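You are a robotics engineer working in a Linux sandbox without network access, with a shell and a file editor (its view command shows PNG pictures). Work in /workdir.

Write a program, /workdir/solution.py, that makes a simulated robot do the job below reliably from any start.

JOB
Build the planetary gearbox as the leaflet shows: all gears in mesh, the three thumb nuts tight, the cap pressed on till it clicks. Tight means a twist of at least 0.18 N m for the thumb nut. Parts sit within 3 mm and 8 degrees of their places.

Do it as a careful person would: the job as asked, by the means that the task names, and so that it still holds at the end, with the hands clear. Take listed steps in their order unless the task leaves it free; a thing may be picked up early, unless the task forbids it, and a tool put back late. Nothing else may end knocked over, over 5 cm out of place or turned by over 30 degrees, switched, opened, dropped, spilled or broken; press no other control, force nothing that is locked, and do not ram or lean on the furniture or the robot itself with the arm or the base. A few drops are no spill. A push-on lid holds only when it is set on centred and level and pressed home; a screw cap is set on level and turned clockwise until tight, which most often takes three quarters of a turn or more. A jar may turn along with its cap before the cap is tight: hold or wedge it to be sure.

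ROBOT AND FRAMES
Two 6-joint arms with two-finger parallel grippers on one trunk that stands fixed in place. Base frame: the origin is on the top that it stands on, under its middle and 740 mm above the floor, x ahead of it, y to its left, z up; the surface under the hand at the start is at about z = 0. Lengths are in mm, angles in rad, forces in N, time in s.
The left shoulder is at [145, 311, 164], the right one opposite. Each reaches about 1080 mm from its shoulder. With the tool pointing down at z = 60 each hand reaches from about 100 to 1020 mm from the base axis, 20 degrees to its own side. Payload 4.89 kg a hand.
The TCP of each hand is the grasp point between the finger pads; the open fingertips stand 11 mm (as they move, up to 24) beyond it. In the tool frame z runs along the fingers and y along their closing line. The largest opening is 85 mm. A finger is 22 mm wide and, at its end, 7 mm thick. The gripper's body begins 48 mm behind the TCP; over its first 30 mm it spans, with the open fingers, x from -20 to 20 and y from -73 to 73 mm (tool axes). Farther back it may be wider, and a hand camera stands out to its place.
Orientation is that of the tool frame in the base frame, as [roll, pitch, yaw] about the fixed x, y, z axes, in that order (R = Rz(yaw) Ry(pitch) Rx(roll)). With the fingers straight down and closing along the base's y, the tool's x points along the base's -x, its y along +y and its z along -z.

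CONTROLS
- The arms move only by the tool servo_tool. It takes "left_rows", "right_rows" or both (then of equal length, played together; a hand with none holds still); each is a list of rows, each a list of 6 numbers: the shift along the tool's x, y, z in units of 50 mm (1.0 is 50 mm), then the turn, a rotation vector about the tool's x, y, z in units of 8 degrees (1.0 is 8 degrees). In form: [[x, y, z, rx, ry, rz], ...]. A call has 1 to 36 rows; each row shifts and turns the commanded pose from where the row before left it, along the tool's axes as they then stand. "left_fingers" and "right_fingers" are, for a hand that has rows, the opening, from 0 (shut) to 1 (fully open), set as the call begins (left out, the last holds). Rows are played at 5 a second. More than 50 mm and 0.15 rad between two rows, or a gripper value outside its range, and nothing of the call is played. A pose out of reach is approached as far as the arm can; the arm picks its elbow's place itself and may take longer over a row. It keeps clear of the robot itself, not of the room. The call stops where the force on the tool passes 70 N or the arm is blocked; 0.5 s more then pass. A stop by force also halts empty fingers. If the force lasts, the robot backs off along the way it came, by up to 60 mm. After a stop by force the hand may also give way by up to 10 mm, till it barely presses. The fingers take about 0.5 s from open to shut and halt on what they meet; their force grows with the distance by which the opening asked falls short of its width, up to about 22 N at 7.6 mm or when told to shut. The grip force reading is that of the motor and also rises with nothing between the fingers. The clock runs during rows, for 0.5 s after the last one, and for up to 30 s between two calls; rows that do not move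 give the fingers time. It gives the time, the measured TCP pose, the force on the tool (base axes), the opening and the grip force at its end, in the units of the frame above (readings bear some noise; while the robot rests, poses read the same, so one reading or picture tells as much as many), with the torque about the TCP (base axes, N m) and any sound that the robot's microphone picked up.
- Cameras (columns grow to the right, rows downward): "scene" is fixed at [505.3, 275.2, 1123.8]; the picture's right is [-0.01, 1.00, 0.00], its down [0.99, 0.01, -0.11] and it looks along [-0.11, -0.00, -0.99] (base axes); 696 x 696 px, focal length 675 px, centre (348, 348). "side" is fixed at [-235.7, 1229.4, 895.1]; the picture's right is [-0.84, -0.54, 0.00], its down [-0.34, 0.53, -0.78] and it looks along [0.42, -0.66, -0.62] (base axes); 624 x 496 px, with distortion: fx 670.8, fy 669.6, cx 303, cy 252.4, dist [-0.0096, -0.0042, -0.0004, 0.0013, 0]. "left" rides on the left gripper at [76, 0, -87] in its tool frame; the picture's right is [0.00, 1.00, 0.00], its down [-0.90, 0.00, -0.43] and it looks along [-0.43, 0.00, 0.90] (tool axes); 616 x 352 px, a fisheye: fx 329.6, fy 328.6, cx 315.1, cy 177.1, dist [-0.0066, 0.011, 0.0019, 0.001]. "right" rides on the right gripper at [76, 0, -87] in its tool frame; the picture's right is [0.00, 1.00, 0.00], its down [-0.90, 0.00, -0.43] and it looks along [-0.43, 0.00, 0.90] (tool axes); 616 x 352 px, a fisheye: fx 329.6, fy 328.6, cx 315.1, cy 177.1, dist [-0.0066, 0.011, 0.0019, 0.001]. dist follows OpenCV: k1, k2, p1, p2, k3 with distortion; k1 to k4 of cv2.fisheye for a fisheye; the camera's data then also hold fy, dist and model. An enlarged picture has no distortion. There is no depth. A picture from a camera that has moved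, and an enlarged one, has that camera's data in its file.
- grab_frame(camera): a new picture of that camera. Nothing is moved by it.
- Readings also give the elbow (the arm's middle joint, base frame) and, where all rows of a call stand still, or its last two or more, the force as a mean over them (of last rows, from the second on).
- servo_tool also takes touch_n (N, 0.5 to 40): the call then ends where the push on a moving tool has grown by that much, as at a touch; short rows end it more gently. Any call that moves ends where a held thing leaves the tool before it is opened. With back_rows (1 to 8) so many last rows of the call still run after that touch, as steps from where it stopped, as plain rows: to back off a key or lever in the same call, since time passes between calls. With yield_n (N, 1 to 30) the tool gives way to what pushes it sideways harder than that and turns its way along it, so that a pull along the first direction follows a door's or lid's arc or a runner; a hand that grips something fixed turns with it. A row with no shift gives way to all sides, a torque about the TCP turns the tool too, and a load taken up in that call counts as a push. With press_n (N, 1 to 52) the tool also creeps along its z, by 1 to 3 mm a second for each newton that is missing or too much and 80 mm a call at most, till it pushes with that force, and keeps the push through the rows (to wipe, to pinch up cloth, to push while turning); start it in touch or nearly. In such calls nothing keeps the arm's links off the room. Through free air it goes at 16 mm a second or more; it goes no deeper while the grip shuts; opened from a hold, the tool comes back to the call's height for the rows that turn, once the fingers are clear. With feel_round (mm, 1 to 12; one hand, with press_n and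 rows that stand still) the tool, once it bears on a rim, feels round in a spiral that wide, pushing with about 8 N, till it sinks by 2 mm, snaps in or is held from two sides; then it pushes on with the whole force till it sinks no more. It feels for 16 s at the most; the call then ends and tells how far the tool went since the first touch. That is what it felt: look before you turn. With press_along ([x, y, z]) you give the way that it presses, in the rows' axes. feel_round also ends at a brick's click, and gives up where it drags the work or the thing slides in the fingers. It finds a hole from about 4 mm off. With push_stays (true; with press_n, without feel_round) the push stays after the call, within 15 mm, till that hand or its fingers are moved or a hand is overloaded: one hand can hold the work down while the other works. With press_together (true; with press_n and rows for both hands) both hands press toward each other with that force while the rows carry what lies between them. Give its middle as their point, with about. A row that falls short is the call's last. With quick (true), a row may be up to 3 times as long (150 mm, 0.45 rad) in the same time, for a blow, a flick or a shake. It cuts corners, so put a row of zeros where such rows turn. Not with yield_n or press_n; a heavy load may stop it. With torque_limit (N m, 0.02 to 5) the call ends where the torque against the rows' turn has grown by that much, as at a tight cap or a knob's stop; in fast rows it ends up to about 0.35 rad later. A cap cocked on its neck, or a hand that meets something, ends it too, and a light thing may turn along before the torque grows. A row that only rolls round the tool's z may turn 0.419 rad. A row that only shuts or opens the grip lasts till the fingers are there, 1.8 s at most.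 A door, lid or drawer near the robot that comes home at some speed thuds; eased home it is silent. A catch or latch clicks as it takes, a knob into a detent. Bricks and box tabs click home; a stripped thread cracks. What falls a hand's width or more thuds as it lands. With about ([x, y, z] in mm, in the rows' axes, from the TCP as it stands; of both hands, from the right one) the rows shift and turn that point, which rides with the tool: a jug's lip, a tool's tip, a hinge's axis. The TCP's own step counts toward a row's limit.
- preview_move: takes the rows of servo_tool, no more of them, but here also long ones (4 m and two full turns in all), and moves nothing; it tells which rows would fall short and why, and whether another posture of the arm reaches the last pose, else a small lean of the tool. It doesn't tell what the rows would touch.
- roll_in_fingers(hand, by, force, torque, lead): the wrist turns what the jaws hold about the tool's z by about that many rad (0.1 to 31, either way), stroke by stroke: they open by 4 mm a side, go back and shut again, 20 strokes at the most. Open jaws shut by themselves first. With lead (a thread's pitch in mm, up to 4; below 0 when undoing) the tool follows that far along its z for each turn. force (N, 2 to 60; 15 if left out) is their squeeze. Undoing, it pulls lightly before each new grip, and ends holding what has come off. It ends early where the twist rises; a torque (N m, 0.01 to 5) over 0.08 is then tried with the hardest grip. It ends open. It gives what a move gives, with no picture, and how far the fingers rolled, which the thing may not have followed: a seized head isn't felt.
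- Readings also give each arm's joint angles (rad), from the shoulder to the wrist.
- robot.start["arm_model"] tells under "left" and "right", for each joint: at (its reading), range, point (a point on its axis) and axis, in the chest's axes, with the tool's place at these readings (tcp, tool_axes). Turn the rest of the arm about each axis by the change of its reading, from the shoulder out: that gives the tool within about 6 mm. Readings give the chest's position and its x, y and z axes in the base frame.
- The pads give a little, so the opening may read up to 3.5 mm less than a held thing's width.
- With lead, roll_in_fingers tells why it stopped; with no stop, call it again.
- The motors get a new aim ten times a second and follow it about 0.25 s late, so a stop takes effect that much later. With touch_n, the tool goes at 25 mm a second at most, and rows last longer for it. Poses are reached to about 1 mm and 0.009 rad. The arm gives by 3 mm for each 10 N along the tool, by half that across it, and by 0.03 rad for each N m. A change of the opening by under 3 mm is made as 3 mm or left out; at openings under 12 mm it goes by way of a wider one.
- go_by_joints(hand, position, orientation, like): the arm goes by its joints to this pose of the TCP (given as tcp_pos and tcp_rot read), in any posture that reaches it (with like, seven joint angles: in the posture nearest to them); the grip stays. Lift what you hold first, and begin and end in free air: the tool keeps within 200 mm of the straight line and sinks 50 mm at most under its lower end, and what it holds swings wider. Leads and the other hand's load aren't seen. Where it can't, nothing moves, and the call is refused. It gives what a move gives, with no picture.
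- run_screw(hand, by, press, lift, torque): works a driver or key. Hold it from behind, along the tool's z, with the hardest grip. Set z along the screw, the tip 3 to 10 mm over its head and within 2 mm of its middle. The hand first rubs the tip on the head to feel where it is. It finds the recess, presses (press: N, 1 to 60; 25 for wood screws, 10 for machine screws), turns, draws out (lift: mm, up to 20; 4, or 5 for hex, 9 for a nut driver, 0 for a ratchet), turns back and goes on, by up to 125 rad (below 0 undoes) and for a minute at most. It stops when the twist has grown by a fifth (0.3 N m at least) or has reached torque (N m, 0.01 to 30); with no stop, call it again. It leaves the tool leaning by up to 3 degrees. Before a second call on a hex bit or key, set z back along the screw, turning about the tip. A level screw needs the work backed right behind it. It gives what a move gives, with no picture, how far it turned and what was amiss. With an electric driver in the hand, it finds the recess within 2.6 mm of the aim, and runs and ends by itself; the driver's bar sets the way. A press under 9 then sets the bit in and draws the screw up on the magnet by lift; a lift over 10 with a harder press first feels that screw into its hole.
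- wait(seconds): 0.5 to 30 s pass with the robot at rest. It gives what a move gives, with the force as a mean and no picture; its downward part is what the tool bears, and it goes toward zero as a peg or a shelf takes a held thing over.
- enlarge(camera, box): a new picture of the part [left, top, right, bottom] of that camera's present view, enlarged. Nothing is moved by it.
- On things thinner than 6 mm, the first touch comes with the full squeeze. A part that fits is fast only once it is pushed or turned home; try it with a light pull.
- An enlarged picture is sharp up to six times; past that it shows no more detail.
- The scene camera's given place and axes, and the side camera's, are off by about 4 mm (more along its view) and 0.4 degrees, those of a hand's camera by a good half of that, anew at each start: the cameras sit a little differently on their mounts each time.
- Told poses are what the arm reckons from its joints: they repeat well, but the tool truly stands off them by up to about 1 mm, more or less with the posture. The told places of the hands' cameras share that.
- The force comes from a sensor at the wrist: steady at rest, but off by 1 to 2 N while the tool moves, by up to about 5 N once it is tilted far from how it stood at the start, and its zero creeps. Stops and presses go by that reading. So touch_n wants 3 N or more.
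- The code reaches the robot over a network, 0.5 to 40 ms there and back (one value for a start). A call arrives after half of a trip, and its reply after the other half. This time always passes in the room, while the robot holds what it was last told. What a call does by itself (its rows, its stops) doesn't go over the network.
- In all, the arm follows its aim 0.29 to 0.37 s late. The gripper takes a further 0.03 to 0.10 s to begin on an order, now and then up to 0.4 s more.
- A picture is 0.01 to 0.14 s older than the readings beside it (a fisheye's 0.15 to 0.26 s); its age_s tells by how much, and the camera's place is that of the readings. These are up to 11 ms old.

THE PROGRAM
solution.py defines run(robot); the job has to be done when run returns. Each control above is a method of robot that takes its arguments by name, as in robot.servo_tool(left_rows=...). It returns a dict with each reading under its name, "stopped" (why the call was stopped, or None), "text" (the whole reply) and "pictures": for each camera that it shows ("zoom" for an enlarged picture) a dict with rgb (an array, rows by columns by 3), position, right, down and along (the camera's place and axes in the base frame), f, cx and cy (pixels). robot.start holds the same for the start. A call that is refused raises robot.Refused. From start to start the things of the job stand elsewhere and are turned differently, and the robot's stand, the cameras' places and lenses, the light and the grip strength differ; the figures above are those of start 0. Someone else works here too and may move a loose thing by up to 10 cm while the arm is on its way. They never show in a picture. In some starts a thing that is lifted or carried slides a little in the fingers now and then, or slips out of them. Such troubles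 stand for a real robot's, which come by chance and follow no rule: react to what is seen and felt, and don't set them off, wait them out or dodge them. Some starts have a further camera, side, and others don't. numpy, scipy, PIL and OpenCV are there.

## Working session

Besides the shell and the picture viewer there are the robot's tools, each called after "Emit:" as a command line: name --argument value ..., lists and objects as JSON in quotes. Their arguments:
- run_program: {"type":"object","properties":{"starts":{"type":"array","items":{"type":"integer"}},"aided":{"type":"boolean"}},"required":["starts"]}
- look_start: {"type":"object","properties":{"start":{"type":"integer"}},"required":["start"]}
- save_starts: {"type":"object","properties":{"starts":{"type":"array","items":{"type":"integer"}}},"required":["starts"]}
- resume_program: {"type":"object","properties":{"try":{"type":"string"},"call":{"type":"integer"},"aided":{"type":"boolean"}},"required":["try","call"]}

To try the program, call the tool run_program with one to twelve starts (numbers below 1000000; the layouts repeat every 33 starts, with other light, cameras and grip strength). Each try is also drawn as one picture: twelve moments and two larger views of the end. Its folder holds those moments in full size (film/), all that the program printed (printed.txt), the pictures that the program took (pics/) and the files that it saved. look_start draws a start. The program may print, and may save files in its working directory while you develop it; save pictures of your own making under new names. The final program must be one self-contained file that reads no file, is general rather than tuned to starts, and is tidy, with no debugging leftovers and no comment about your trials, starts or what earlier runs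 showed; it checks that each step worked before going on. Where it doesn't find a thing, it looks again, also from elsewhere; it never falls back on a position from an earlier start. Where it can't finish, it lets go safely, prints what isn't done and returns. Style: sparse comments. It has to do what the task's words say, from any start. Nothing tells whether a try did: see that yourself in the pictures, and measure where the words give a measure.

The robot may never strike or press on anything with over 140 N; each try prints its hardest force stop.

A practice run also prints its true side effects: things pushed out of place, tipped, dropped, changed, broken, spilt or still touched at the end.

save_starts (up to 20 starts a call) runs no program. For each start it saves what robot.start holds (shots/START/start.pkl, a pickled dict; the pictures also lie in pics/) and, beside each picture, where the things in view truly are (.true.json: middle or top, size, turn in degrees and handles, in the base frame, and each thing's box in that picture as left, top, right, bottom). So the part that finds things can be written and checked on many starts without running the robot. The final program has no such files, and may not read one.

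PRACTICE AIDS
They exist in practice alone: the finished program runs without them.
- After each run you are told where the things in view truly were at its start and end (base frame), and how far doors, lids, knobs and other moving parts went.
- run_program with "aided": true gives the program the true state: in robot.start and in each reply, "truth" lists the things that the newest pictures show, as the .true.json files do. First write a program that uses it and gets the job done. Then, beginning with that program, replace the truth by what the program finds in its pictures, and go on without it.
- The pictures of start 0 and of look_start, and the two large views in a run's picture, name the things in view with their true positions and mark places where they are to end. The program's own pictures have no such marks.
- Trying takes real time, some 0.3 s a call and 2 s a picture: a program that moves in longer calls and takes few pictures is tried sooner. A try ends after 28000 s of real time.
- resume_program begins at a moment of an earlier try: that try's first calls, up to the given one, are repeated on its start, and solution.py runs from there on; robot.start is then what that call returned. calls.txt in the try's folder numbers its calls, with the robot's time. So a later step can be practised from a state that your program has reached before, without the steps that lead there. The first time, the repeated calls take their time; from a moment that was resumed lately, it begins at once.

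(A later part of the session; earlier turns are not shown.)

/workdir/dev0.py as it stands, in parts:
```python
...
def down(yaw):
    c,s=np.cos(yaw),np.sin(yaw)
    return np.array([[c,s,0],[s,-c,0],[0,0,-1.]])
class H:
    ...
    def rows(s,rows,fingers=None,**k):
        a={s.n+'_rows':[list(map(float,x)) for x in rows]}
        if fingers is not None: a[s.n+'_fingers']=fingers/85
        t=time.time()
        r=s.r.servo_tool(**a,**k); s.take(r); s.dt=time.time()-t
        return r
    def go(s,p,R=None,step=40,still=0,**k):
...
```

Emit:
run_program --starts '[1]'

```text
start 1: the program ran to its end; ended at 14 s after 20 calls; force stops 0; side effects: gb planet0 is still touched; picture: runs/005_start1/film.png
truly, at the start (base frame, mm): gearbox base middle [325.0, 91.0, 54.0], turned -89.0 degrees; ring gear middle [255.0, 263.0, 12.0], turned -93.0 degrees; ring gear middle [258.0, 452.0, 12.0], turned -27.0 degrees; output carrier middle [119.0, 181.0, 24.0], turned -164.0 degrees; middle carrier middle [173.0, -52.0, 20.0], turned -150.0 degrees; planet gear middle [369.0, -137.0, 9.0], turned 149.0 degrees; planet gear middle [444.0, 83.0, 9.0], turned 175.0 degrees; planet gear middle [470.0, -140.0, 9.0], turned -58.0 degrees; planet gear middle [440.0, -260.0, 9.0], turned 110.0 degrees; planet gear middle [280.0, -264.0, 9.0], turned -44.0 degrees; planet gear middle [306.0, -99.0, 9.0], turned -163.0 degrees; sun gear middle [159.0, -150.0, 28.0], turned -136.0 degrees; gearbox lid middle [429.0, 353.0, 8.0], turned -7.0 degrees; ball bearing middle [560.0, 377.0, 4.0], turned -59.0 degrees; ball bearing middle [519.0, 172.0, 4.0], turned -17.0 degrees; gearbox crank middle [592.0, -141.0, 16.0], turned -73.0 degrees
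truly, at the end (base frame, mm): gearbox base middle [325.0, 91.0, 54.0], turned -89.0 degrees; ring gear middle [255.0, 263.0, 12.0], turned -93.0 degrees; ring gear middle [258.0, 452.0, 12.0], turned -27.0 degrees; output carrier middle [119.0, 181.0, 24.0], turned -164.0 degrees; middle carrier middle [173.0, -52.0, 20.0], turned -150.0 degrees; planet gear middle [369.0, -137.0, 121.0], turned 150.0 degrees; planet gear middle [444.0, 83.0, 9.0], turned 175.0 degrees; planet gear middle [470.0, -140.0, 9.0], turned -58.0 degrees; planet gear middle [440.0, -260.0, 9.0], turned 110.0 degrees; planet gear middle [280.0, -264.0, 9.0], turned -44.0 degrees; planet gear middle [306.0, -99.0, 9.0], turned -163.0 degrees; sun gear middle [159.0, -150.0, 28.0], turned -136.0 degrees; gearbox lid middle [429.0, 353.0, 8.0], turned -7.0 degrees; ball bearing middle [560.0, 377.0, 4.0], turned -59.0 degrees; ball bearing middle [519.0, 172.0, 4.0], turned -17.0 degrees; gearbox crank middle [592.0, -141.0, 16.0], turned -73.0 degrees
 0.4305]), 'along': array([ 0.4305,  0.0058, -0.9026]), 'f': 195.9, 'cx': 322.1, 'cy': 309.4, 'age_s': 0.184, 'rgb': (616, 616, 3)}
1.315065860748291 2.14 times; it has an f, cx and cy of its own {'position': array([ 293.4, -138.7,  178. ]), 'right': array([4.0e-04, 1.0e+00, 6.6e-03]), 'down': array([ 0.9026, -0.0033,  0.4305]), 'along': array([ 0.4306,  0.0058, -0.9026]), 'f': 704.6, 'cx': -306.1, 'cy': 570.8, 'age_s': 0.171, 'rgb': (616, 616, 3)}
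1.3221824169158936 6.04 times; it has an f, cx and cy of its own {'position': array([ 293.4, -138.7,  178. ]), 'right': array([4.0e-04, 1.0e+00, 6.6e-03]), 'down': array([ 0.9026, -0.0033,  0.4305]), 'along': array([ 0.4306,  0.0058, -0.9026]), 'f': 1992.4, 'cx': 308.7, 'cy': 308.7, 'age_s': 0.181, 'rgb': (616, 616, 3)}
go [ 369. -137.   40.] err [ 0.2 -1.1  0.8] [0. 0. 0.] n 2 dt 1.05 clock 9.8 F [ 0.1 -0.3  0.8] w 30.4 None
go [ 369. -137.   30.] err [0.6 0.6 2.8] [-0.06 -0.17 -0.07] n 3 dt 1.17 clock 11.1 F [ 0.1 -1.7  7.4] w 30.4 None
clock: 12.2
left_tcp_pos: [536.2, 375.4, 271.1]
left_tcp_rot: [-3.141, 0.0, -3.141]
left_force: [0.0, 0.2, 0.0]
left_mean force: [-0.04, 0.03, -0.01]
left_ft_torque: [-0.03, 0.0, 0.01]
left_width: 85.1
left_grip_force: 0.0
left_joint angles: [-0.19, -0.059, 0.0, 1.824, 1.763, 1.571, -0.19]
left_elbow: [36.0, 408.1, 587.9]
right_tcp_pos: [369.5, -136.6, 33.7]
right_tcp_rot: [3.14, 0.007, 3.141]
right_force: [-0.3, -2.2, 12.5]
right_mean force: [-0.89, -1.59, 11.31]
right_ft_torque: [-0.13, 0.16, -0.04]
right_width: 15.6
right_grip_force: 42.7
right_joint angles: [0.417, 0.134, 0.0, 2.349, 2.489, 1.573, 0.417]
right_elbow: [109.0, -391.1, 585.1]
right joints allow a turn about the tool's z of: [2.618, -3.316]
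chest position: [-0.1, 0.1, 164.0]
chest axes: [[1.0, 0.0, 0.0001], [0.0, 1.0, -0.0001], [-0.0001, 0.0001, 1.0]]
go [ 369. -137.  150.] err [ 0.1 -0.3 -4. ] [0.11 0.29 0.  ] n 3 dt 1.86 clock 13.5 F [-0.3 -0.5 -0.4] w 15.6 None
0.2840850353240967 {'stopped': None, 'text': "right hand would fall short: row 3, 4, 5 (row 3: the arm would meet the robot's body; short by 42.0 mm and 0.0 rad; no clear posture reaches the last pose from here; it does with the tool turned by [0.192, -0.192, 0.0] rad about the base axes)", 'right hand would fall short': "row 3, 4, 5 (row 3: the arm would meet the robot's body; short by 42.0 mm and 0.0 rad; no clear posture reaches the last pose from here; it does with the tool turned by [0.192, -0.192, 0.0] rad about the base axes)", 'pictures': {}}
```

```bash
cd /workdir; grep -v "^left_\|^chest" runs/005_start1/printed.txt | cut -c1-330 | head -48; ls runs/005_start1/pics; cat > mont.py <<'EOF'
import sys,glob
from PIL import Image, ImageDraw
def mont(fs,out,cols=3,size=None):
    ims=[Image.open(f).convert('RGB') for f in fs]
    if size: ims=[i.resize((int(i.width*size/max(i.size)),int(i.height*size/max(i.size))),Image.LANCZOS) for i in ims]
    w=max(i.width for i in ims);h=max(i.height for i in ims)
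    cols=min(cols,len(ims))
    W=Image.new('RGB',(w*cols,h*((len(ims)+cols-1)//cols)))
    for k,i in enumerate(ims):
        ImageDraw.Draw(i).text((3,3),fs[k].split('/')[-1][:-4],fill='magenta',font_size=14)
        W.paste(i,(w*(k%cols),h*(k//cols)))
    W.save(out)
if __name__=='__main__':
    mont(sys.argv[3:],'view/m.png',int(sys.argv[1]),int(sys.argv[2]))
EOF
python3 mont.py 3 500 runs/005_start1/pics/{008,009,010,015,017,019}*.png
```

```text
go [ 500. -241.  300.] err [-0.2  0.3  0.1] [-0.05 -0.23  0.  ] n 4 dt 1.40 clock 1.5 F [-0.3  0.   0. ] w 85.1 None
clock: 1.5
right_tcp_pos: [499.8, -240.7, 300.1]
right_tcp_rot: [3.142, 0.002, 3.142]
right_force: [-0.3, 0.0, 0.0]
right_ft_torque: [0.0, -0.04, 0.0]
right_width: 85.1
right_grip_force: 0.0
right_joint angles: [0.101, -0.08, 0.0, 1.768, 1.689, 1.571, 0.103]
right_elbow: [26.0, -416.0, 588.0]
right joints allow a turn about the tool's z of: [2.967, -3.142]
dict_keys(['stopped', 'text', 'clock', 'left_tcp_pos', 'left_tcp_rot', 'left_force', 'left_ft_torque', 'left_width', 'left_grip_force', 'left_joint angles', 'left_elbow', 'right_tcp_pos', 'right_tcp_rot', 'right_force', 'right_ft_torque', 'right_width', 'right_grip_force', 'right_joint angles', 'right_elbow', "right joints allow
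go [ 369. -137.   90.] err [-1.  -0.7  0.4] [-0.21  0.11 -0.03] n 7 dt 2.04 clock 3.6 F [ 0.4 -0.2  0.1] w 85.1 None
[ 368.1 -137.7   90.6]
[ 368.1 -137.7   90.6] clock: 5.9
right_tcp_pos: [368.1, -137.7, 90.6]
right_tcp_rot: [-3.14, -0.002, 3.141]
right_force: [0.2, -0.3, 0.0]
right_mean force: [0.36, -0.38, 0.06]
right_ft_torque: [0.03, 0.04, 0.0]
right_width: 85.1
right_grip_force: 0.1
right_joint angles: [0.415, -0.002, 0.0, 2.285, 2.281, 1.571, 0.415]
right_elbow: [57.0, -413.9, 589.0]
right joints allow a turn about the tool's z of: [2.618, -3.316]
go [ 369. -137.   90.] err [ 0.3  0.1 -0.2] [-0.09  0.11 -0.03] n 1 dt 1.44 clock 6.8 F [0.2 0.  0.2] w 85.1 None
go [ 369.3 -137.    90. ] err [ 0.   0.1 -0.2] [-0.09  0.11 -0.03] n 1 dt 0.82 clock 7.7 F [0.3 0.  0. ] w 85.1 None
go [ 369.3 -137.2   90. ] err [-0.1  0.2 -0.3] [ 0.38 -0.11  0.03] n 1 dt 0.84 clock 8.6 F [-0.3  0.   0.2] w 85.1 None
1.8865993022918701 taken {'position': array([ 293.4, -138.7,  178. ]), 'right': array([4.0e-04, 1.0e+00, 6.6e-03]), 'down': array([ 0.9026, -0.0033,  0.4305]), 'along': array([ 0.4305,  0.0058, -0.9026]), 'f': 329.6, 'cx': 315.1, 'cy': 177.1, 'fy': 328.6, 'dist': array([-0.0066,  0.011 ,  0.0019,  0.001 ]), 'model': 'fisheye', '
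1.4300141334533691 2.92 times; it has an f, cx and cy of its own {'position': array([ 293.4, -138.7,  178. ]), 'right': array([4.0e-04, 1.0e+00, 6.6e-03]), 'down': array([ 0.9026, -0.0033,  0.4305]), 'along': array([ 0.4305,  0.0058, -0.9026]), 'f': 961.5, 'cx': 308.3, 'cy': 298.6, 'age_s': 0.174, 'rgb': (616, 616, 3)}
1.436372995376587 0.59 times; it has an f, cx and cy of its own {'position': array([ 293.4, -138.7,  178. ]), 'right': array([4.0e-04, 1.0e+00, 6.6e-03]), 'down': array([ 0.9026, -0.0033,  0.4305]), 'along': array([ 0.4305,  0.0058, -0.9026]), 'f': 195.9, 'cx': 322.1, 'cy': 309.4, 'age_s': 0.184, 'rgb': (616, 616, 3)}
1.315065860748291 2.14 times; it has an f, cx and cy of its own {'position': array([ 293.4, -138.7,  178. ]), 'right': array([4.0e-04, 1.0e+00, 6.6e-03]), 'down': array([ 0.9026, -0.0033,  0.4305]), 'along': array([ 0.4306,  0.0058, -0.9026]), 'f': 704.6, 'cx': -306.1, 'cy': 570.8, 'age_s': 0.171, 'rgb': (616, 616, 3)}
1.3221824169158936 6.04 times; it has an f, cx and cy of its own {'position': array([ 293.4, -138.7,  178. ]), 'right': array([4.0e-04, 1.0e+00, 6.6e-03]), 'down': array([ 0.9026, -0.0033,  0.4305]), 'along': array([ 0.4306,  0.0058, -0.9026]), 'f': 1992.4, 'cx': 308.7, 'cy': 308.7, 'age_s': 0.181, 'rgb': (616, 616, 3)}
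go [ 369. -137.   40.] err [ 0.2 -1.1  0.8] [0. 0. 0.] n 2 dt 1.05 clock 9.8 F [ 0.1 -0.3  0.8] w 30.4 None
go [ 369. -137.   30.] err [0.6 0.6 2.8] [-0.06 -0.17 -0.07] n 3 dt 1.17 clock 11.1 F [ 0.1 -1.7  7.4] w 30.4 None
clock: 12.2
right_tcp_pos: [369.5, -136.6, 33.7]
right_tcp_rot: [3.14, 0.007, 3.141]
right_force: [-0.3, -2.2, 12.5]
right_mean force: [-0.89, -1.59, 11.31]
right_ft_torque: [-0.13, 0.16, -0.04]
right_width: 15.6
right_grip_force: 42.7
right_joint angles: [0.417, 0.134, 0.0, 2.349, 2.489, 1.573, 0.417]
right_elbow: [109.0, -391.1, 585.1]
right joints allow a turn about the tool's z of: [2.618, -3.316]
go [ 369. -137.  150.] err [ 0.1 -0.3 -4. ] [0.11 0.29 0.  ] n 3 dt 1.86 clock 13.5 F [-0.3 -0.5 -0.4] w 15.6 None
0.2840850353240967 {'stopped': None, 'text': "right hand would fall short: row 3, 4, 5 (row 3: the arm would meet the robot's body; short by 42.0 mm and 0.0 rad; no clear posture reaches the last pose from here; it does with the tool turned by [0.192, -0.192, 0.0] rad about the base axes)", 'right hand would fall short': "row 3,
000_left.json
000_left.png
000_right.json
000_right.png
000_scene.json
000_scene.png
000_side.json
000_side.png
009_right.json
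009_right.png
010_zoom.json
010_zoom.png
011_zoom.json
011_zoom.png
012_zoom.json
012_zoom.png
013_zoom.json
013_zoom.png
017_right.json
017_right.png
019_right.json
019_right.png
021_zoom.json
021_zoom.pngTraceback (most recent call last):
  File "/workdir/mont.py", line 14, in <module>
    mont(sys.argv[3:],'view/m.png',int(sys.argv[1]),int(sys.argv[2]))
    ~~~~^^^^^^^^^^^^^^^^^^^^^^^^^^^^^^^^^^^^^^^^^^^^^^^^^^^^^^^^^^^^^
  File "/workdir/mont.py", line 4, in mont
    ims=[Image.open(f).convert('RGB') for f in fs]
         ~~~~~~~~~~^^^
    fp = builtins.open(filename, "rb")
FileNotFoundError: [Errno 2] No such file or directory: 'runs/005_start1/pics/008*.png'
```

View /workdir/view/m.png

```text
The path /workdir/view/m.png does not exist. Please provide a valid path.
```

```bash
cd /workdir; python3 mont.py 3 500 runs/005_start1/pics/{009,017,019,010,011,021}*.png
```

```text
(no output)
```

View /workdir/view/m.png

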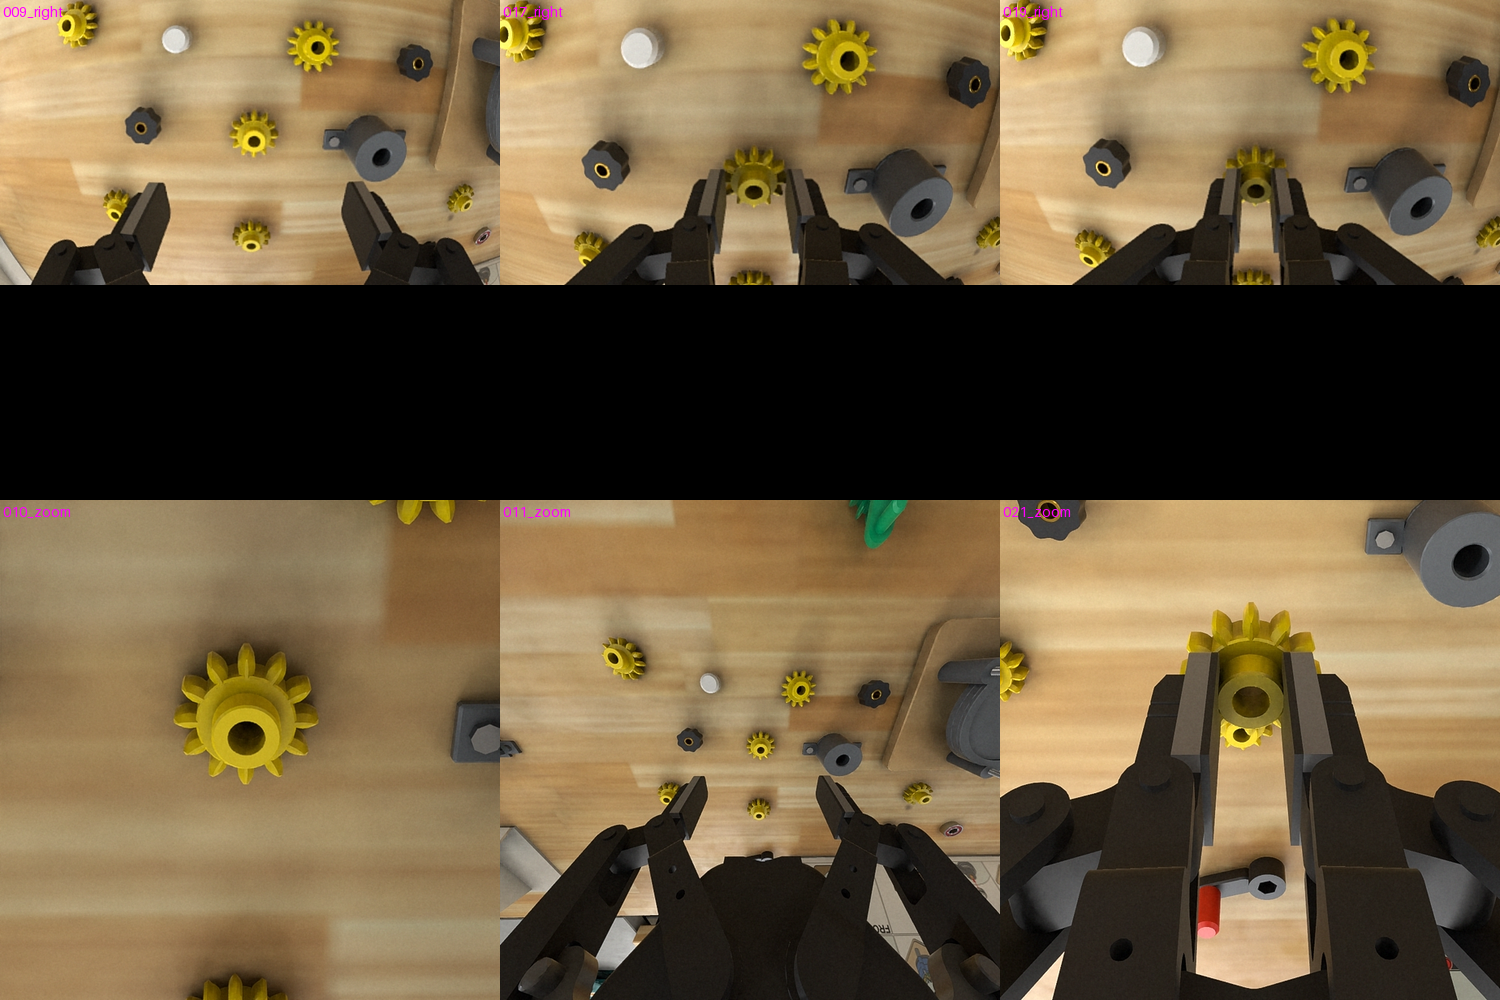

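```bash
cd /workdir; python3 mont.py 3 624 shots/{1,2,6,10,22,26}/pics/000_side.png; python3 -c "
import pickle,numpy as np
from scipy.spatial.transform import Rotation as Rot
np.set_printoptions(precision=4,suppress=True,linewidth=200)
for h in ('left','right'):
  A=[]
  for s in range(33):
    d=pickle.load(open(f'shots/{s}/start.pkl','rb'))
    R=np.array(d['arm_model'][h]['tool_axes']).T; p=np.array(d[h+'_tcp_pos'])
    c=d['pictures'][h]
    A.append([*(R.T@(c['position']-p)),*(R.T@c['along']),*(R.T@c['right'])])
  A=np.array(A);print(A.mean(0),A.std(0))
for s in (1,2,6,10,22,26):
    d=pickle.load(open(f'shots/{s}/start.pkl','rb'));print(s,d['pictures']['side']['position'])
"
```

```text
[ 75.7492   0.043  -85.8504  -0.4302  -0.       0.9027  -0.0001   1.       0.    ] [0.3915 0.2423 0.2226 0.0008 0.0006 0.0004 0.0009 0.     0.0007]
[ 75.5724   0.1881 -88.5834  -0.4303  -0.       0.9027  -0.0001   1.      -0.    ] [0.8952 0.7124 0.2742 0.0008 0.0006 0.0004 0.001  0.     0.0007]
1 [1001.1  151.4  825.1]
2 [-71.8 757.7 772.9]
6 [ 122.6 -492.5 1124.6]
10 [1192.6  626.  1057.8]
22 [1213.1  213.7 1038.9]
26 [1194.1  -23.2 1220.7]
```

View /workdir/view/m.png

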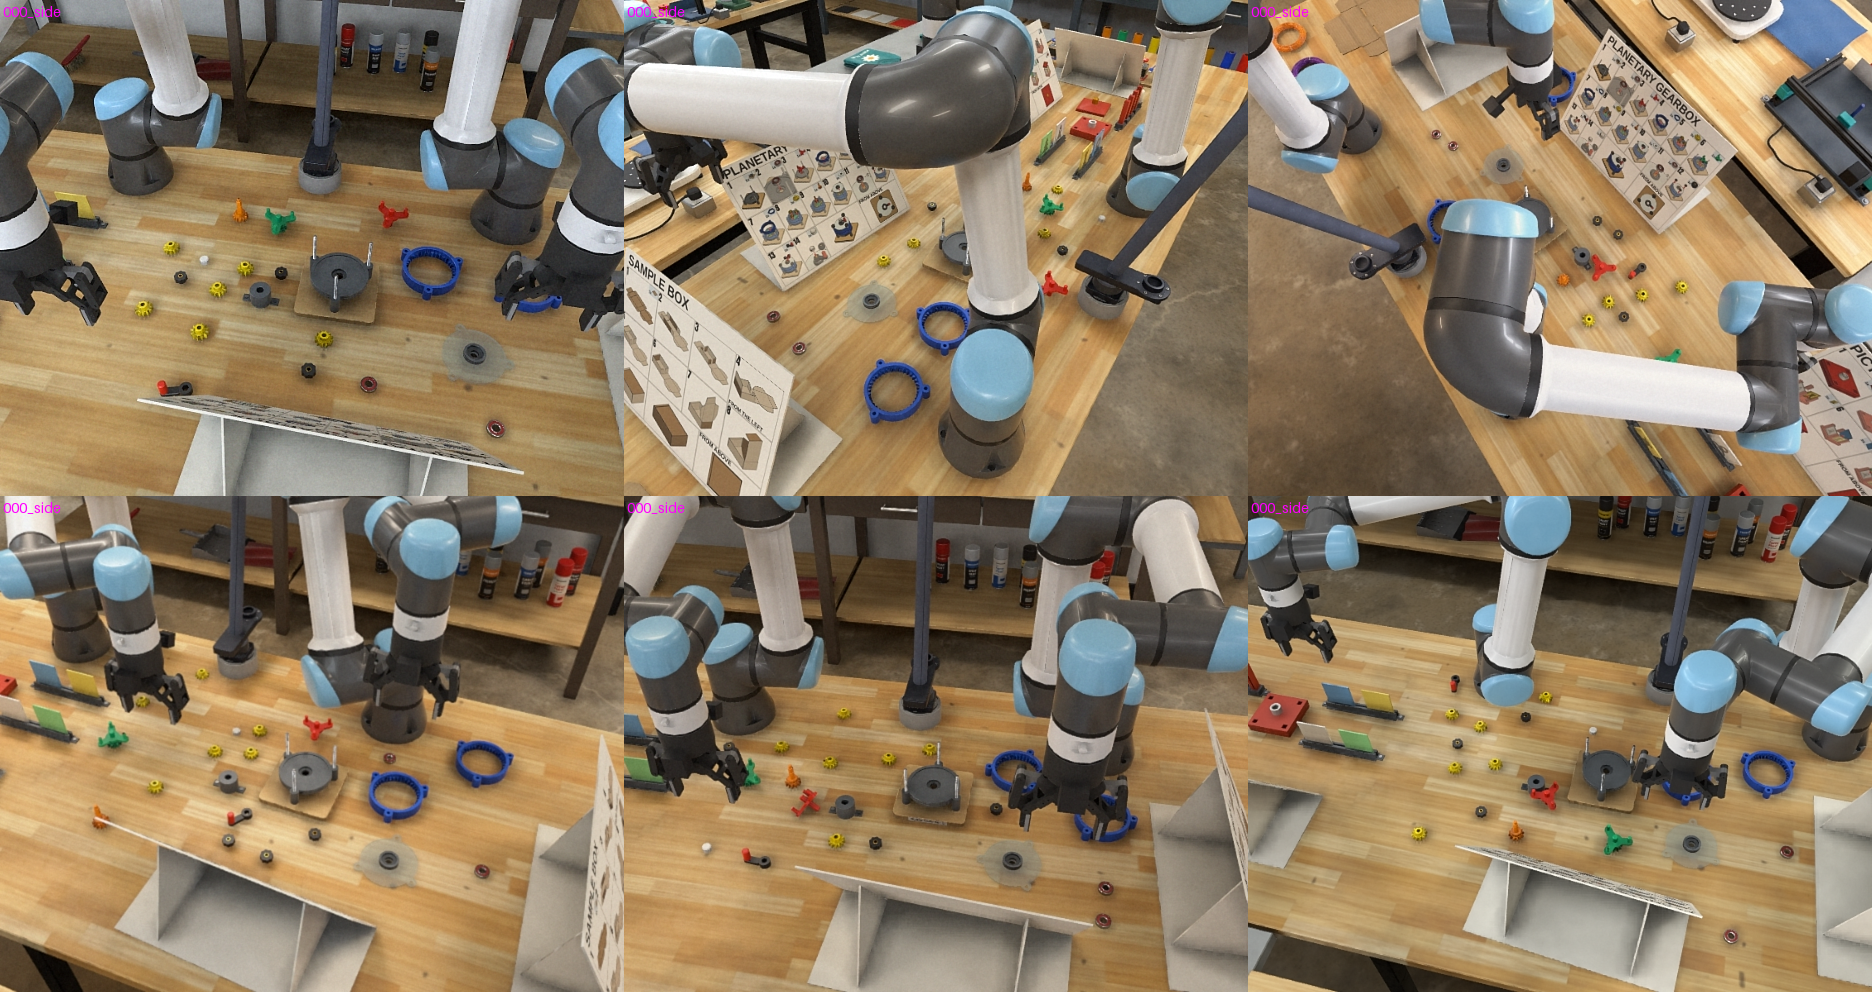

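```bash
cd /workdir; cat dev0.py > solution.py; cat >> solution.py <<'EOF'
def run(robot):
    np.set_printoptions(precision=2,suppress=True,linewidth=200)
    print('T0',time.time())
    B=[t for t in robot.start['truth'] if t['name']=='gearbox base'][0]['centre']
    B=np.array([B[0],B[1],0.])
    data=[]
    hs={n:H(robot,n) for n in ('left','right')}
    for n,h in hs.items():
        h.go([h.p[0],h.p[1],400]); h.go([400,380*(1 if n=='left' else -1),400])
    for n in ('right','left'):
        h=hs[n]; sg=1 if n=='right' else -1
        h.go(B+[0,0,200])
        if n=='right':
            for row in ([.2/50,0,0,0,0,0],[0,.2/50,0,0,0,0],[0,0,0,.1/8,0,0],[0,0,0,0,0,.1/8]):
                for i in range(6):
                    r=h.rows([row]); print('fine',np.array(row)*[50,50,50,8,8,8],h.p-B,np.degrees(Rot.from_matrix(h.R@down(np.pi).T).as_rotvec()),r['right_joint angles'])
        for yaw,dx,dy,z in [(0,0,0,140),(0,0,0,200),(0,0,50,140),(0,0,-50,140),(0,50,0,140),(0,-30,0,140),(60,0,0,140),(120,0,0,140),(180,0,0,140),(180,0,0,200),(90,0,0,170),(-60,0,0,140),(-110,0,0,140),(0,0,0,140)]:
            r=h.go(B+[dx,dy,z],down(np.pi+sg*np.radians(yaw)),still=2)
            cam=h.p+h.R@[76,0,-87]; d=h.R.T@(B+[0,0,60]-cam)
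            x=d[1]; y=d@[-.9027,0,-.4302]; w=d@[-.4302,0,.9027]
            rr=np.hypot(x,y); th=np.arctan2(rr,w); u=315+329*th*x/rr; v=177+329*th*y/rr
            hb=329*np.arctan(85/np.linalg.norm(d))
            try:
                p=robot.enlarge(camera=n,box=[u-hb,v-hb,u+hb,v+hb])['pictures']['zoom']
            except robot.Refused as e:
                print('refused',e); continue
            print('box',u,v,hb,p['f'],p['cx'],p['cy'],h.R.T@(p['position']-h.p))
            data.append((n,{k:v for k,v in r.items() if k!='pictures'},p))
        h.go([400,380*(1 if n=='left' else -1),400])
    pickle.dump(data,open('cal.pkl','wb'))
    print('T1',time.time())
EOF
```

```text
(no output)
```

Emit:
run_program --starts '[1,2,4]' --aided true

```text
start 1: the program ran to its end; ended at 108 s after 88 calls; force stops 0; side effects: none; picture: runs/006_start1/film.png
truly, at the start (base frame, mm): gearbox base middle [325.0, 91.0, 54.0], turned -89.0 degrees; ring gear middle [255.0, 263.0, 12.0], turned -93.0 degrees; ring gear middle [258.0, 452.0, 12.0], turned -27.0 degrees; output carrier middle [119.0, 181.0, 24.0], turned -164.0 degrees; middle carrier middle [173.0, -52.0, 20.0], turned -150.0 degrees; planet gear middle [369.0, -137.0, 9.0], turned 149.0 degrees; planet gear middle [444.0, 83.0, 9.0], turned 175.0 degrees; planet gear middle [470.0, -140.0, 9.0], turned -58.0 degrees; planet gear middle [440.0, -260.0, 9.0], turned 110.0 degrees; planet gear middle [280.0, -264.0, 9.0], turned -44.0 degrees; planet gear middle [306.0, -99.0, 9.0], turned -163.0 degrees; sun gear middle [159.0, -150.0, 28.0], turned -136.0 degrees; gearbox lid middle [429.0, 353.0, 8.0], turned -7.0 degrees; ball bearing middle [560.0, 377.0, 4.0], turned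 -59.0 degrees; ball bearing middle [519.0, 172.0, 4.0], turned -17.0 degrees; gearbox crank middle [592.0, -141.0, 16.0], turned -73.0 degrees
truly, at the end (base frame, mm): gearbox base middle [325.0, 91.0, 54.0], turned -89.0 degrees; ring gear middle [255.0, 263.0, 12.0], turned -93.0 degrees; ring gear middle [258.0, 452.0, 12.0], turned -27.0 degrees; output carrier middle [119.0, 181.0, 24.0], turned -164.0 degrees; middle carrier middle [173.0, -52.0, 20.0], turned -150.0 degrees; planet gear middle [369.0, -137.0, 9.0], turned 149.0 degrees; planet gear middle [444.0, 83.0, 9.0], turned 175.0 degrees; planet gear middle [470.0, -140.0, 9.0], turned -58.0 degrees; planet gear middle [440.0, -260.0, 9.0], turned 110.0 degrees; planet gear middle [280.0, -264.0, 9.0], turned -44.0 degrees; planet gear middle [306.0, -99.0, 9.0], turned -163.0 degrees; sun gear middle [159.0, -150.0, 28.0], turned -136.0 degrees; gearbox lid middle [429.0, 353.0, 8.0], turned -7.0 degrees; ball bearing middle [560.0, 377.0, 4.0], turned -59.0 degrees; ball bearing middle [519.0, 172.0, 4.0], turned -17.0 degrees; gearbox crank middle [592.0, -141.0, 16.0], turned -73.0 degrees
395 568.6 512.6 323.2 [ 75.2  -0.2 -86. ]
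go [325.  41. 140.] err [ 0.2  0.2 -0.5] [-0.03  0.   -0.03] n 3 dt 1.57 clock 77.9 F [ 0.5  1.1 -0.1] w 85.1 None
box 402.5440895071064 171.34910476252094 138.67371911177887 565.6 103.4 322.7 [ 75.4  -0.3 -86.1]
go [375.  91. 140.] err [ 0.1 -0.4  0.2] [-0.03  0.   -0.03] n 2 dt 1.11 clock 79.4 F [-0.4 -0.2 -0.5] w 85.1 None
refused -71.92036913852007 is not a number from 0 to 352
go [295.  91. 140.] err [ 0.  -0.1  0.3] [-0.03  0.   -0.03] n 3 dt 1.23 clock 81.1 F [ 0.5 -0.8  0.4] w 85.1 None
box 315.2753754215402 216.48835285638805 133.37753671449724 645.5 307.2 208.5 [ 75.6  -0.4 -86.1]
go [325.  91. 140.] err [-0.2  0.1  0.2] [-0.14  0.02  0.09] n 8 dt 2.16 clock 83.8 F [-0.1 -0.2  1.5] w 85.1 None
box 315.4489837657065 171.0877948942654 142.59823510172396 616.1 307.0 322.7 [ 75.59  -0.04 -86.15]
go [325.  91. 140.] err [-0.3 -0.1  0. ] [ 0.45 -0.02  0.22] n 8 dt 1.88 clock 86.6 F [-0.3  0.3  0.1] w 85.1 None
box 315.8925900001995 171.7229904117291 142.63874115242703 616.3 305.8 321.0 [ 75.62   0.31 -85.97]
go [325.  91. 140.] err [-0.1 -0.2  0. ] [-0.61  0.    0.  ] n 8 dt 2.22 clock 89.3 F [0.4 0.2 0.2] w 85.1 None
box 313.1212996290002 171.03480388780935 142.7605535862607 615.0 312.8 322.8 [ 75.9    0.11 -86.1 ]
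go [325.  91. 200.] err [ 0.4 -0.6  0.2] [ 0.21 -0.23  0.  ] n 2 dt 1.23 clock 90.8 F [-0.3  0.  -1.1] w 85.1 None
box 314.8675874302081 138.1379132205177 112.03769036953402 804.4 308.5 421.2 [ 75.85  -0.01 -86.2 ]
go [325.  91. 170.] err [-0.1  0.4 -0.1] [ 0.23  0.32 -0.27] n 12 dt 3.25 clock 94.3 F [0.3 0.5 0.5] w 85.1 None
box 316.1163673368972 153.0974416542789 125.79874788753959 708.9 305.1 372.1 [ 75.55   0.06 -86.2 ]
go [325.  91. 140.] err [-0.3  0.5  0.1] [ 0.08 -0.09 -0.03] n 19 dt 3.53 clock 99.3 F [-0.4 -0.2  0.6] w 85.1 None
box 314.1701772762875 170.39590096641749 142.79291682713264 614.5 310.0 324.4 [ 75.84  -0.45 -85.95]
go [325.  91. 140.] err [-0.2  0.4  0. ] [-0.23 -0.05  0.33] n 7 dt 1.86 clock 101.8 F [-0.6  0.5  0.2] w 85.1 None
box 314.82780534677806 170.98891387919826 142.764737843455 615.0 308.4 323.0 [ 75.84   0.08 -86.  ]
go [325.  91. 140.] err [-0.3  0.2 -0.1] [ 0.03 -0.11 -0.09] n 14 dt 3.47 clock 105.7 F [-0.8  0.3 -0.2] w 85.1 None
box 314.5572138381674 171.49651099175784 142.75225189616094 615.6 309.2 321.9 [ 75.63  -0.27 -85.65]
go [400. 380. 400.] err [-0.3 -0.1 -0.7] [-0.24  0.    0.06] n 10 dt 2.21 clock 108.4 F [ 0.1  0.1 -0.4] w 85.1 None
T1 1798070851.2604659

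start 2: the program ran to its end; ended at 104 s after 88 calls; force stops 0; side effects: none; picture: runs/006_start2/film.png
truly, at the start (base frame, mm): gearbox base middle [329.0, 64.0, 54.0], turned -83.0 degrees; ring gear middle [249.0, 267.0, 12.0], turned -85.0 degrees; ring gear middle [228.0, 445.0, 12.0], turned 124.0 degrees; output carrier middle [96.0, 46.0, 24.0], turned -82.0 degrees; middle carrier middle [238.0, -226.0, 20.0], turned 166.0 degrees; planet gear middle [203.0, -138.0, 9.0], turned 104.0 degrees; planet gear middle [185.0, 56.0, 9.0], turned -78.0 degrees; planet gear middle [456.0, 93.0, 9.0], turned -70.0 degrees; planet gear middle [476.0, 188.0, 9.0], turned -149.0 degrees; planet gear middle [257.0, -339.0, 9.0], turned 131.0 degrees; planet gear middle [432.0, -211.0, 9.0], turned -140.0 degrees; sun gear middle [338.0, -298.0, 28.0], turned 157.0 degrees; gearbox lid middle [417.0, 312.0, 8.0], turned -24.0 degrees; ball bearing middle [561.0, 462.0, 4.0], turned -110.0 degrees; ball bearing middle [453.0, 485.0, 4.0], turned 109.0 degrees; gearbox crank middle [275.0, -105.0, 16.0], turned 108.0 degrees
truly, at the end (base frame, mm): gearbox base middle [329.0, 64.0, 54.0], turned -83.0 degrees; ring gear middle [249.0, 267.0, 12.0], turned -85.0 degrees; ring gear middle [228.0, 445.0, 12.0], turned 124.0 degrees; output carrier middle [96.0, 46.0, 24.0], turned -82.0 degrees; middle carrier middle [238.0, -226.0, 20.0], turned 166.0 degrees; planet gear middle [203.0, -138.0, 9.0], turned 104.0 degrees; planet gear middle [185.0, 56.0, 9.0], turned -78.0 degrees; planet gear middle [456.0, 93.0, 9.0], turned -70.0 degrees; planet gear middle [476.0, 188.0, 9.0], turned -149.0 degrees; planet gear middle [257.0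, -339.0, 9.0], turned 131.0 degrees; planet gear middle [432.0, -211.0, 9.0], turned -140.0 degrees; sun gear middle [338.0, -298.0, 28.0], turned 157.0 degrees; gearbox lid middle [417.0, 312.0, 8.0], turned -24.0 degrees; ball bearing middle [561.0, 462.0, 4.0], turned -110.0 degrees; ball bearing middle [453.0, 485.0, 4.0], turned 109.0 degrees; gearbox crank middle [275.0, -105.0, 16.0], turned 108.0 degrees
.9 512.8 323.5 [ 75.47   0.09 -86.15]
go [329.  14. 140.] err [0.1 0.3 0.4] [ 0.09  0.11 -0.03] n 3 dt 1.40 clock 74.8 F [-0.2 -0.3  0.2] w 85.3 None
box 401.61998434536247 171.03094482614173 138.08102591608687 569.7 104.7 323.6 [ 75.37  -0.01 -85.75]
go [379.  64. 140.] err [-0.2  0.3 -0.2] [-0.32 -0.17  0.02] n 2 dt 1.12 clock 76.2 F [ 0.8 -0.9  0.1] w 85.3 None
refused -72.05648670699011 is not a number from 0 to 352
go [299.  64. 140.] err [ 0.2 -0.5 -0.4] [ 0.32  0.11 -0.03] n 2 dt 1.38 clock 77.6 F [ 1.  -1.   0.8] w 85.3 None
box 315.12166689958525 217.10669520214427 133.7772283579159 642.5 307.8 207.3 [ 75.27   0.14 -86.05]
go [329.  64. 140.] err [0.1 0.5 0.2] [-0.05  0.08 -0.08] n 8 dt 1.88 clock 80.3 F [-0.2 -0.9  0.5] w 85.3 None
box 314.6270961837091 171.66918867108078 142.49691139677333 616.9 309.0 321.2 [ 75.73   0.18 -85.8 ]
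go [329.  64. 140.] err [-0.3 -0.2  0.1] [-0.14 -0.02  0.39] n 8 dt 2.12 clock 82.9 F [ 0.6 -1.1  0.8] w 85.3 None
box 315.06178314986806 170.3316208855879 142.80455644455998 614.5 307.8 324.6 [ 75.75   0.35 -85.95]
go [329.  64. 140.] err [-0.1 -0.4  0.1] [-0.09  0.11 -0.29] n 8 dt 2.69 clock 85.6 F [-0.2 -0.2  0. ] w 85.3 None
box 314.0529510413835 170.69819797326014 142.7410828537103 614.7 310.5 323.6 [ 76.23  -0.05 -85.95]
go [329.  64. 200.] err [-0.5  0.   0.4] [ 0.32 -0.17  0.17] n 2 dt 1.24 clock 87.0 F [ 0.6 -0.2  0.7] w 85.3 None
box 316.0823608452399 136.69868774245418 112.09834888346268 802.5 304.9 425.2 [ 75.96  -0.15 -85.67]
go [329.  64. 170.] err [-0.1  0.1  0.2] [-0.   -0.03 -0.33] n 12 dt 2.51 clock 90.5 F [ 1.1 -0.8  1. ] w 85.3 None
box 315.0549484236083 151.85233034924647 125.79048465029294 708.1 307.9 375.2 [ 75.6    0.21 -85.9 ]
go [329.  64. 140.] err [ 0.4 -0.2  0.2] [-0.14 -0.02  0.31] n 19 dt 3.62 clock 95.3 F [ 0.2 -0.8  0.6] w 85.3 None
box 316.0284917377107 171.26712322295123 142.5672725939235 616.3 305.5 322.3 [ 75.6   -0.09 -85.85]
go [329.  64. 140.] err [-0.8 -0.4 -0.1] [-0.08 -0.12 -0.19] n 7 dt 2.00 clock 97.7 F [ 0.1 -1.1  0.6] w 85.3 None
box 313.6355536611795 171.69906338988272 142.71554052360727 615.6 311.4 321.2 [ 75.46  -0.22 -85.85]
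go [329.  64. 140.] err [0.3 1.1 0.1] [-0.03  0.   -0.03] n 14 dt 2.75 clock 101.6 F [ 0.4 -0.2  0.2] w 85.3 None
box 313.1118989971229 170.62975106794016 142.75007461867457 614.7 312.6 323.7 [ 75.4   0.2 -85.5]
go [400. 380. 400.] err [-0.8 -0.4 -0.2] [-0.17 -0.    0.13] n 11 dt 2.24 clock 104.4 F [ 0.  -0.5  0.2] w 85.3 None
T1 1798070844.3823721

start 4: the program ran to its end; ended at 106 s after 88 calls; force stops 0; side effects: none; picture: runs/006_start4/film.png
truly, at the start (base frame, mm): gearbox base middle [317.0, 18.0, 54.0], turned -92.0 degrees; ring gear middle [182.0, 213.0, 12.0], turned -153.0 degrees; ring gear middle [256.0, 408.0, 12.0], turned -164.0 degrees; output carrier middle [421.0, 166.0, 24.0], turned 60.0 degrees; middle carrier middle [434.0, -182.0, 20.0], turned -174.0 degrees; planet gear middle [436.0, 62.0, 9.0], turned -79.0 degrees; planet gear middle [323.0, -343.0, 9.0], turned 175.0 degrees; planet gear middle [461.0, -68.0, 9.0], turned -25.0 degrees; planet gear middle [244.0, -222.0, 9.0], turned 126.0 degrees; planet gear middle [323.0, -186.0, 9.0], turned -20.0 degrees; planet gear middle [530.0, -195.0, 9.0], turned 3.0 degrees; sun gear middle [81.0, -152.0, 28.0], turned 62.0 degrees; gearbox lid middle [414.0, 294.0, 8.0], turned 89.0 degrees; ball bearing middle [380.0, 421.0, 4.0], turned -55.0 degrees; ball bearing middle [552.0, 360.0, 4.0], turned 152.0 degrees; gearbox crank middle [168.0, -366.0, 16.0], turned -109.0 degrees
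truly, at the end (base frame, mm): gearbox base middle [317.0, 18.0, 54.0], turned -92.0 degrees; ring gear middle [182.0, 213.0, 12.0], turned -153.0 degrees; ring gear middle [256.0, 408.0, 12.0], turned -164.0 degrees; output carrier middle [421.0, 166.0, 24.0], turned 60.0 degrees; middle carrier middle [434.0, -182.0, 20.0], turned -174.0 degrees; planet gear middle [436.0, 62.0, 9.0], turned -79.0 degrees; planet gear middle [323.0, -343.0, 9.0], turned 175.0 degrees; planet gear middle [461.0, -68.0, 9.0], turned -25.0 degrees; planet gear middle [244.0, -222.0, 9.0], turned 126.0 degrees; planet gear middle [323.0, -186.0, 9.0], turned -20.0 degrees; planet gear middle [530.0, -195.0, 9.0], turned 3.0 degrees; sun gear middle [81.0, -152.0, 28.0], turned 62.0 degrees; gearbox lid middle [414.0, 294.0, 8.0], turned 89.0 degrees; ball bearing middle [380.0, 421.0, 4.0], turned -55.0 degrees; ball bearing middle [552.0, 360.0, 4.0], turned 152.0 degrees; gearbox crank middle [168.0, -366.0, 16.0], turned -109.0 degrees
66.7 511.0 322.1 [ 75.69  -0.05 -86.02]
go [317. -32. 140.] err [ 0.1  0.1 -0.6] [-0.21  0.06 -0.03] n 3 dt 1.31 clock 75.1 F [-0.6 -0.2  0.1] w 85.2 None
box 403.1792919921424 171.81998379373695 138.71170312825174 564.6 102.1 321.4 [ 75.99  -0.25 -86.22]
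go [367.  18. 140.] err [0.  0.6 0.7] [ 0.09 -0.29 -0.09] n 2 dt 1.13 clock 76.6 F [ 0.1  0.1 -0.2] w 85.2 None
refused -72.41609929666446 is not a number from 0 to 352
go [287.  18. 140.] err [-0.2 -0.4  0.6] [ 0.09  0.29 -0.03] n 3 dt 1.12 clock 78.2 F [0.  0.2 0. ] w 85.2 None
box 315.4814830174302 217.19993016313964 133.10797654246304 646.7 306.7 206.6 [ 75.93  -0.11 -86.02]
go [317.  18. 140.] err [ 0.2 -0.2 -0.5] [ 0.2  -0.12  0.21] n 8 dt 2.13 clock 80.9 F [-0.4 -0.7 -0.2] w 85.2 None
box 314.35654794947953 171.3784282182406 143.07458911125622 613.6 309.6 321.9 [ 75.72  -0.26 -86.15]
go [317.  18. 140.] err [ 0.2  0.1 -0.1] [-0.35 -0.03 -0.13] n 8 dt 1.75 clock 83.6 F [-0.7 -0.1  0. ] w 85.2 None
box 314.264316998461 170.9208331856666 142.85302652195563 614.5 310.0 323.0 [ 75.09  -0.04 -86.18]
go [317.  18. 140.] err [ 0.1 -0.1  0.3] [-0.09 -0.    0.11] n 8 dt 1.95 clock 86.2 F [-0.4 -0.1  0.1] w 85.2 None
box 314.59167566443864 171.13343687605067 142.5155173765194 616.3 309.0 322.7 [ 75.5    0.49 -86.3 ]
go [317.  18. 200.] err [ 0.  -0.3  0.2] [-0.09 -0.    0.11] n 2 dt 0.98 clock 87.7 F [-0.2  0.1 -0.7] w 85.2 None
box 314.2795767121224 136.88714746301574 112.16970017694325 802.5 310.3 424.7 [ 75.7    0.29 -86.2 ]
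go [317.  18. 170.] err [ 0.1 -0.3  0.4] [ 0.29 -0.21  0.13] n 12 dt 2.42 clock 91.2 F [-0.2 -0.1  0.4] w 85.2 None
box 314.22814729121444 151.96197953354957 125.66070568103875 708.9 310.2 375.1 [ 75.63   0.07 -85.62]
go [317.  18. 140.] err [-0.5  0.4  0. ] [ 0.15  0.48 -0.09] n 19 dt 3.56 clock 96.1 F [ 0.  -0.3 -0.1] w 85.2 None
box 312.63221327491 171.30481655061539 142.71381509082715 615.2 314.0 322.1 [ 75.76  -0.07 -85.95]
go [317.  18. 140.] err [ 0.1  0.  -0.2] [ 0.14 -0.05 -0.02] n 7 dt 1.59 clock 98.5 F [-0.3  0.2 -0.3] w 85.2 None
box 315.39694564628843 171.1371124087998 142.89048084861642 614.1 307.1 322.6 [ 75.84   0.05 -85.95]
go [317.  18. 140.] err [ 0.4 -0.4 -0.2] [-0.21 -0.11 -0.09] n 14 dt 3.38 clock 102.4 F [0.3 0.2 0. ] w 85.2 None
box 316.2330720749823 170.42774649736862 143.01449103296179 613.3 305.1 324.4 [ 75.73  -0.63 -85.95]
go [400. 380. 400.] err [-0.4 -0.4  0.4] [-0.23 -0.11  0.12] n 12 dt 2.52 clock 105.5 F [0.  0.  0.1] w 85.2 None
T1 1798070846.8046117
```

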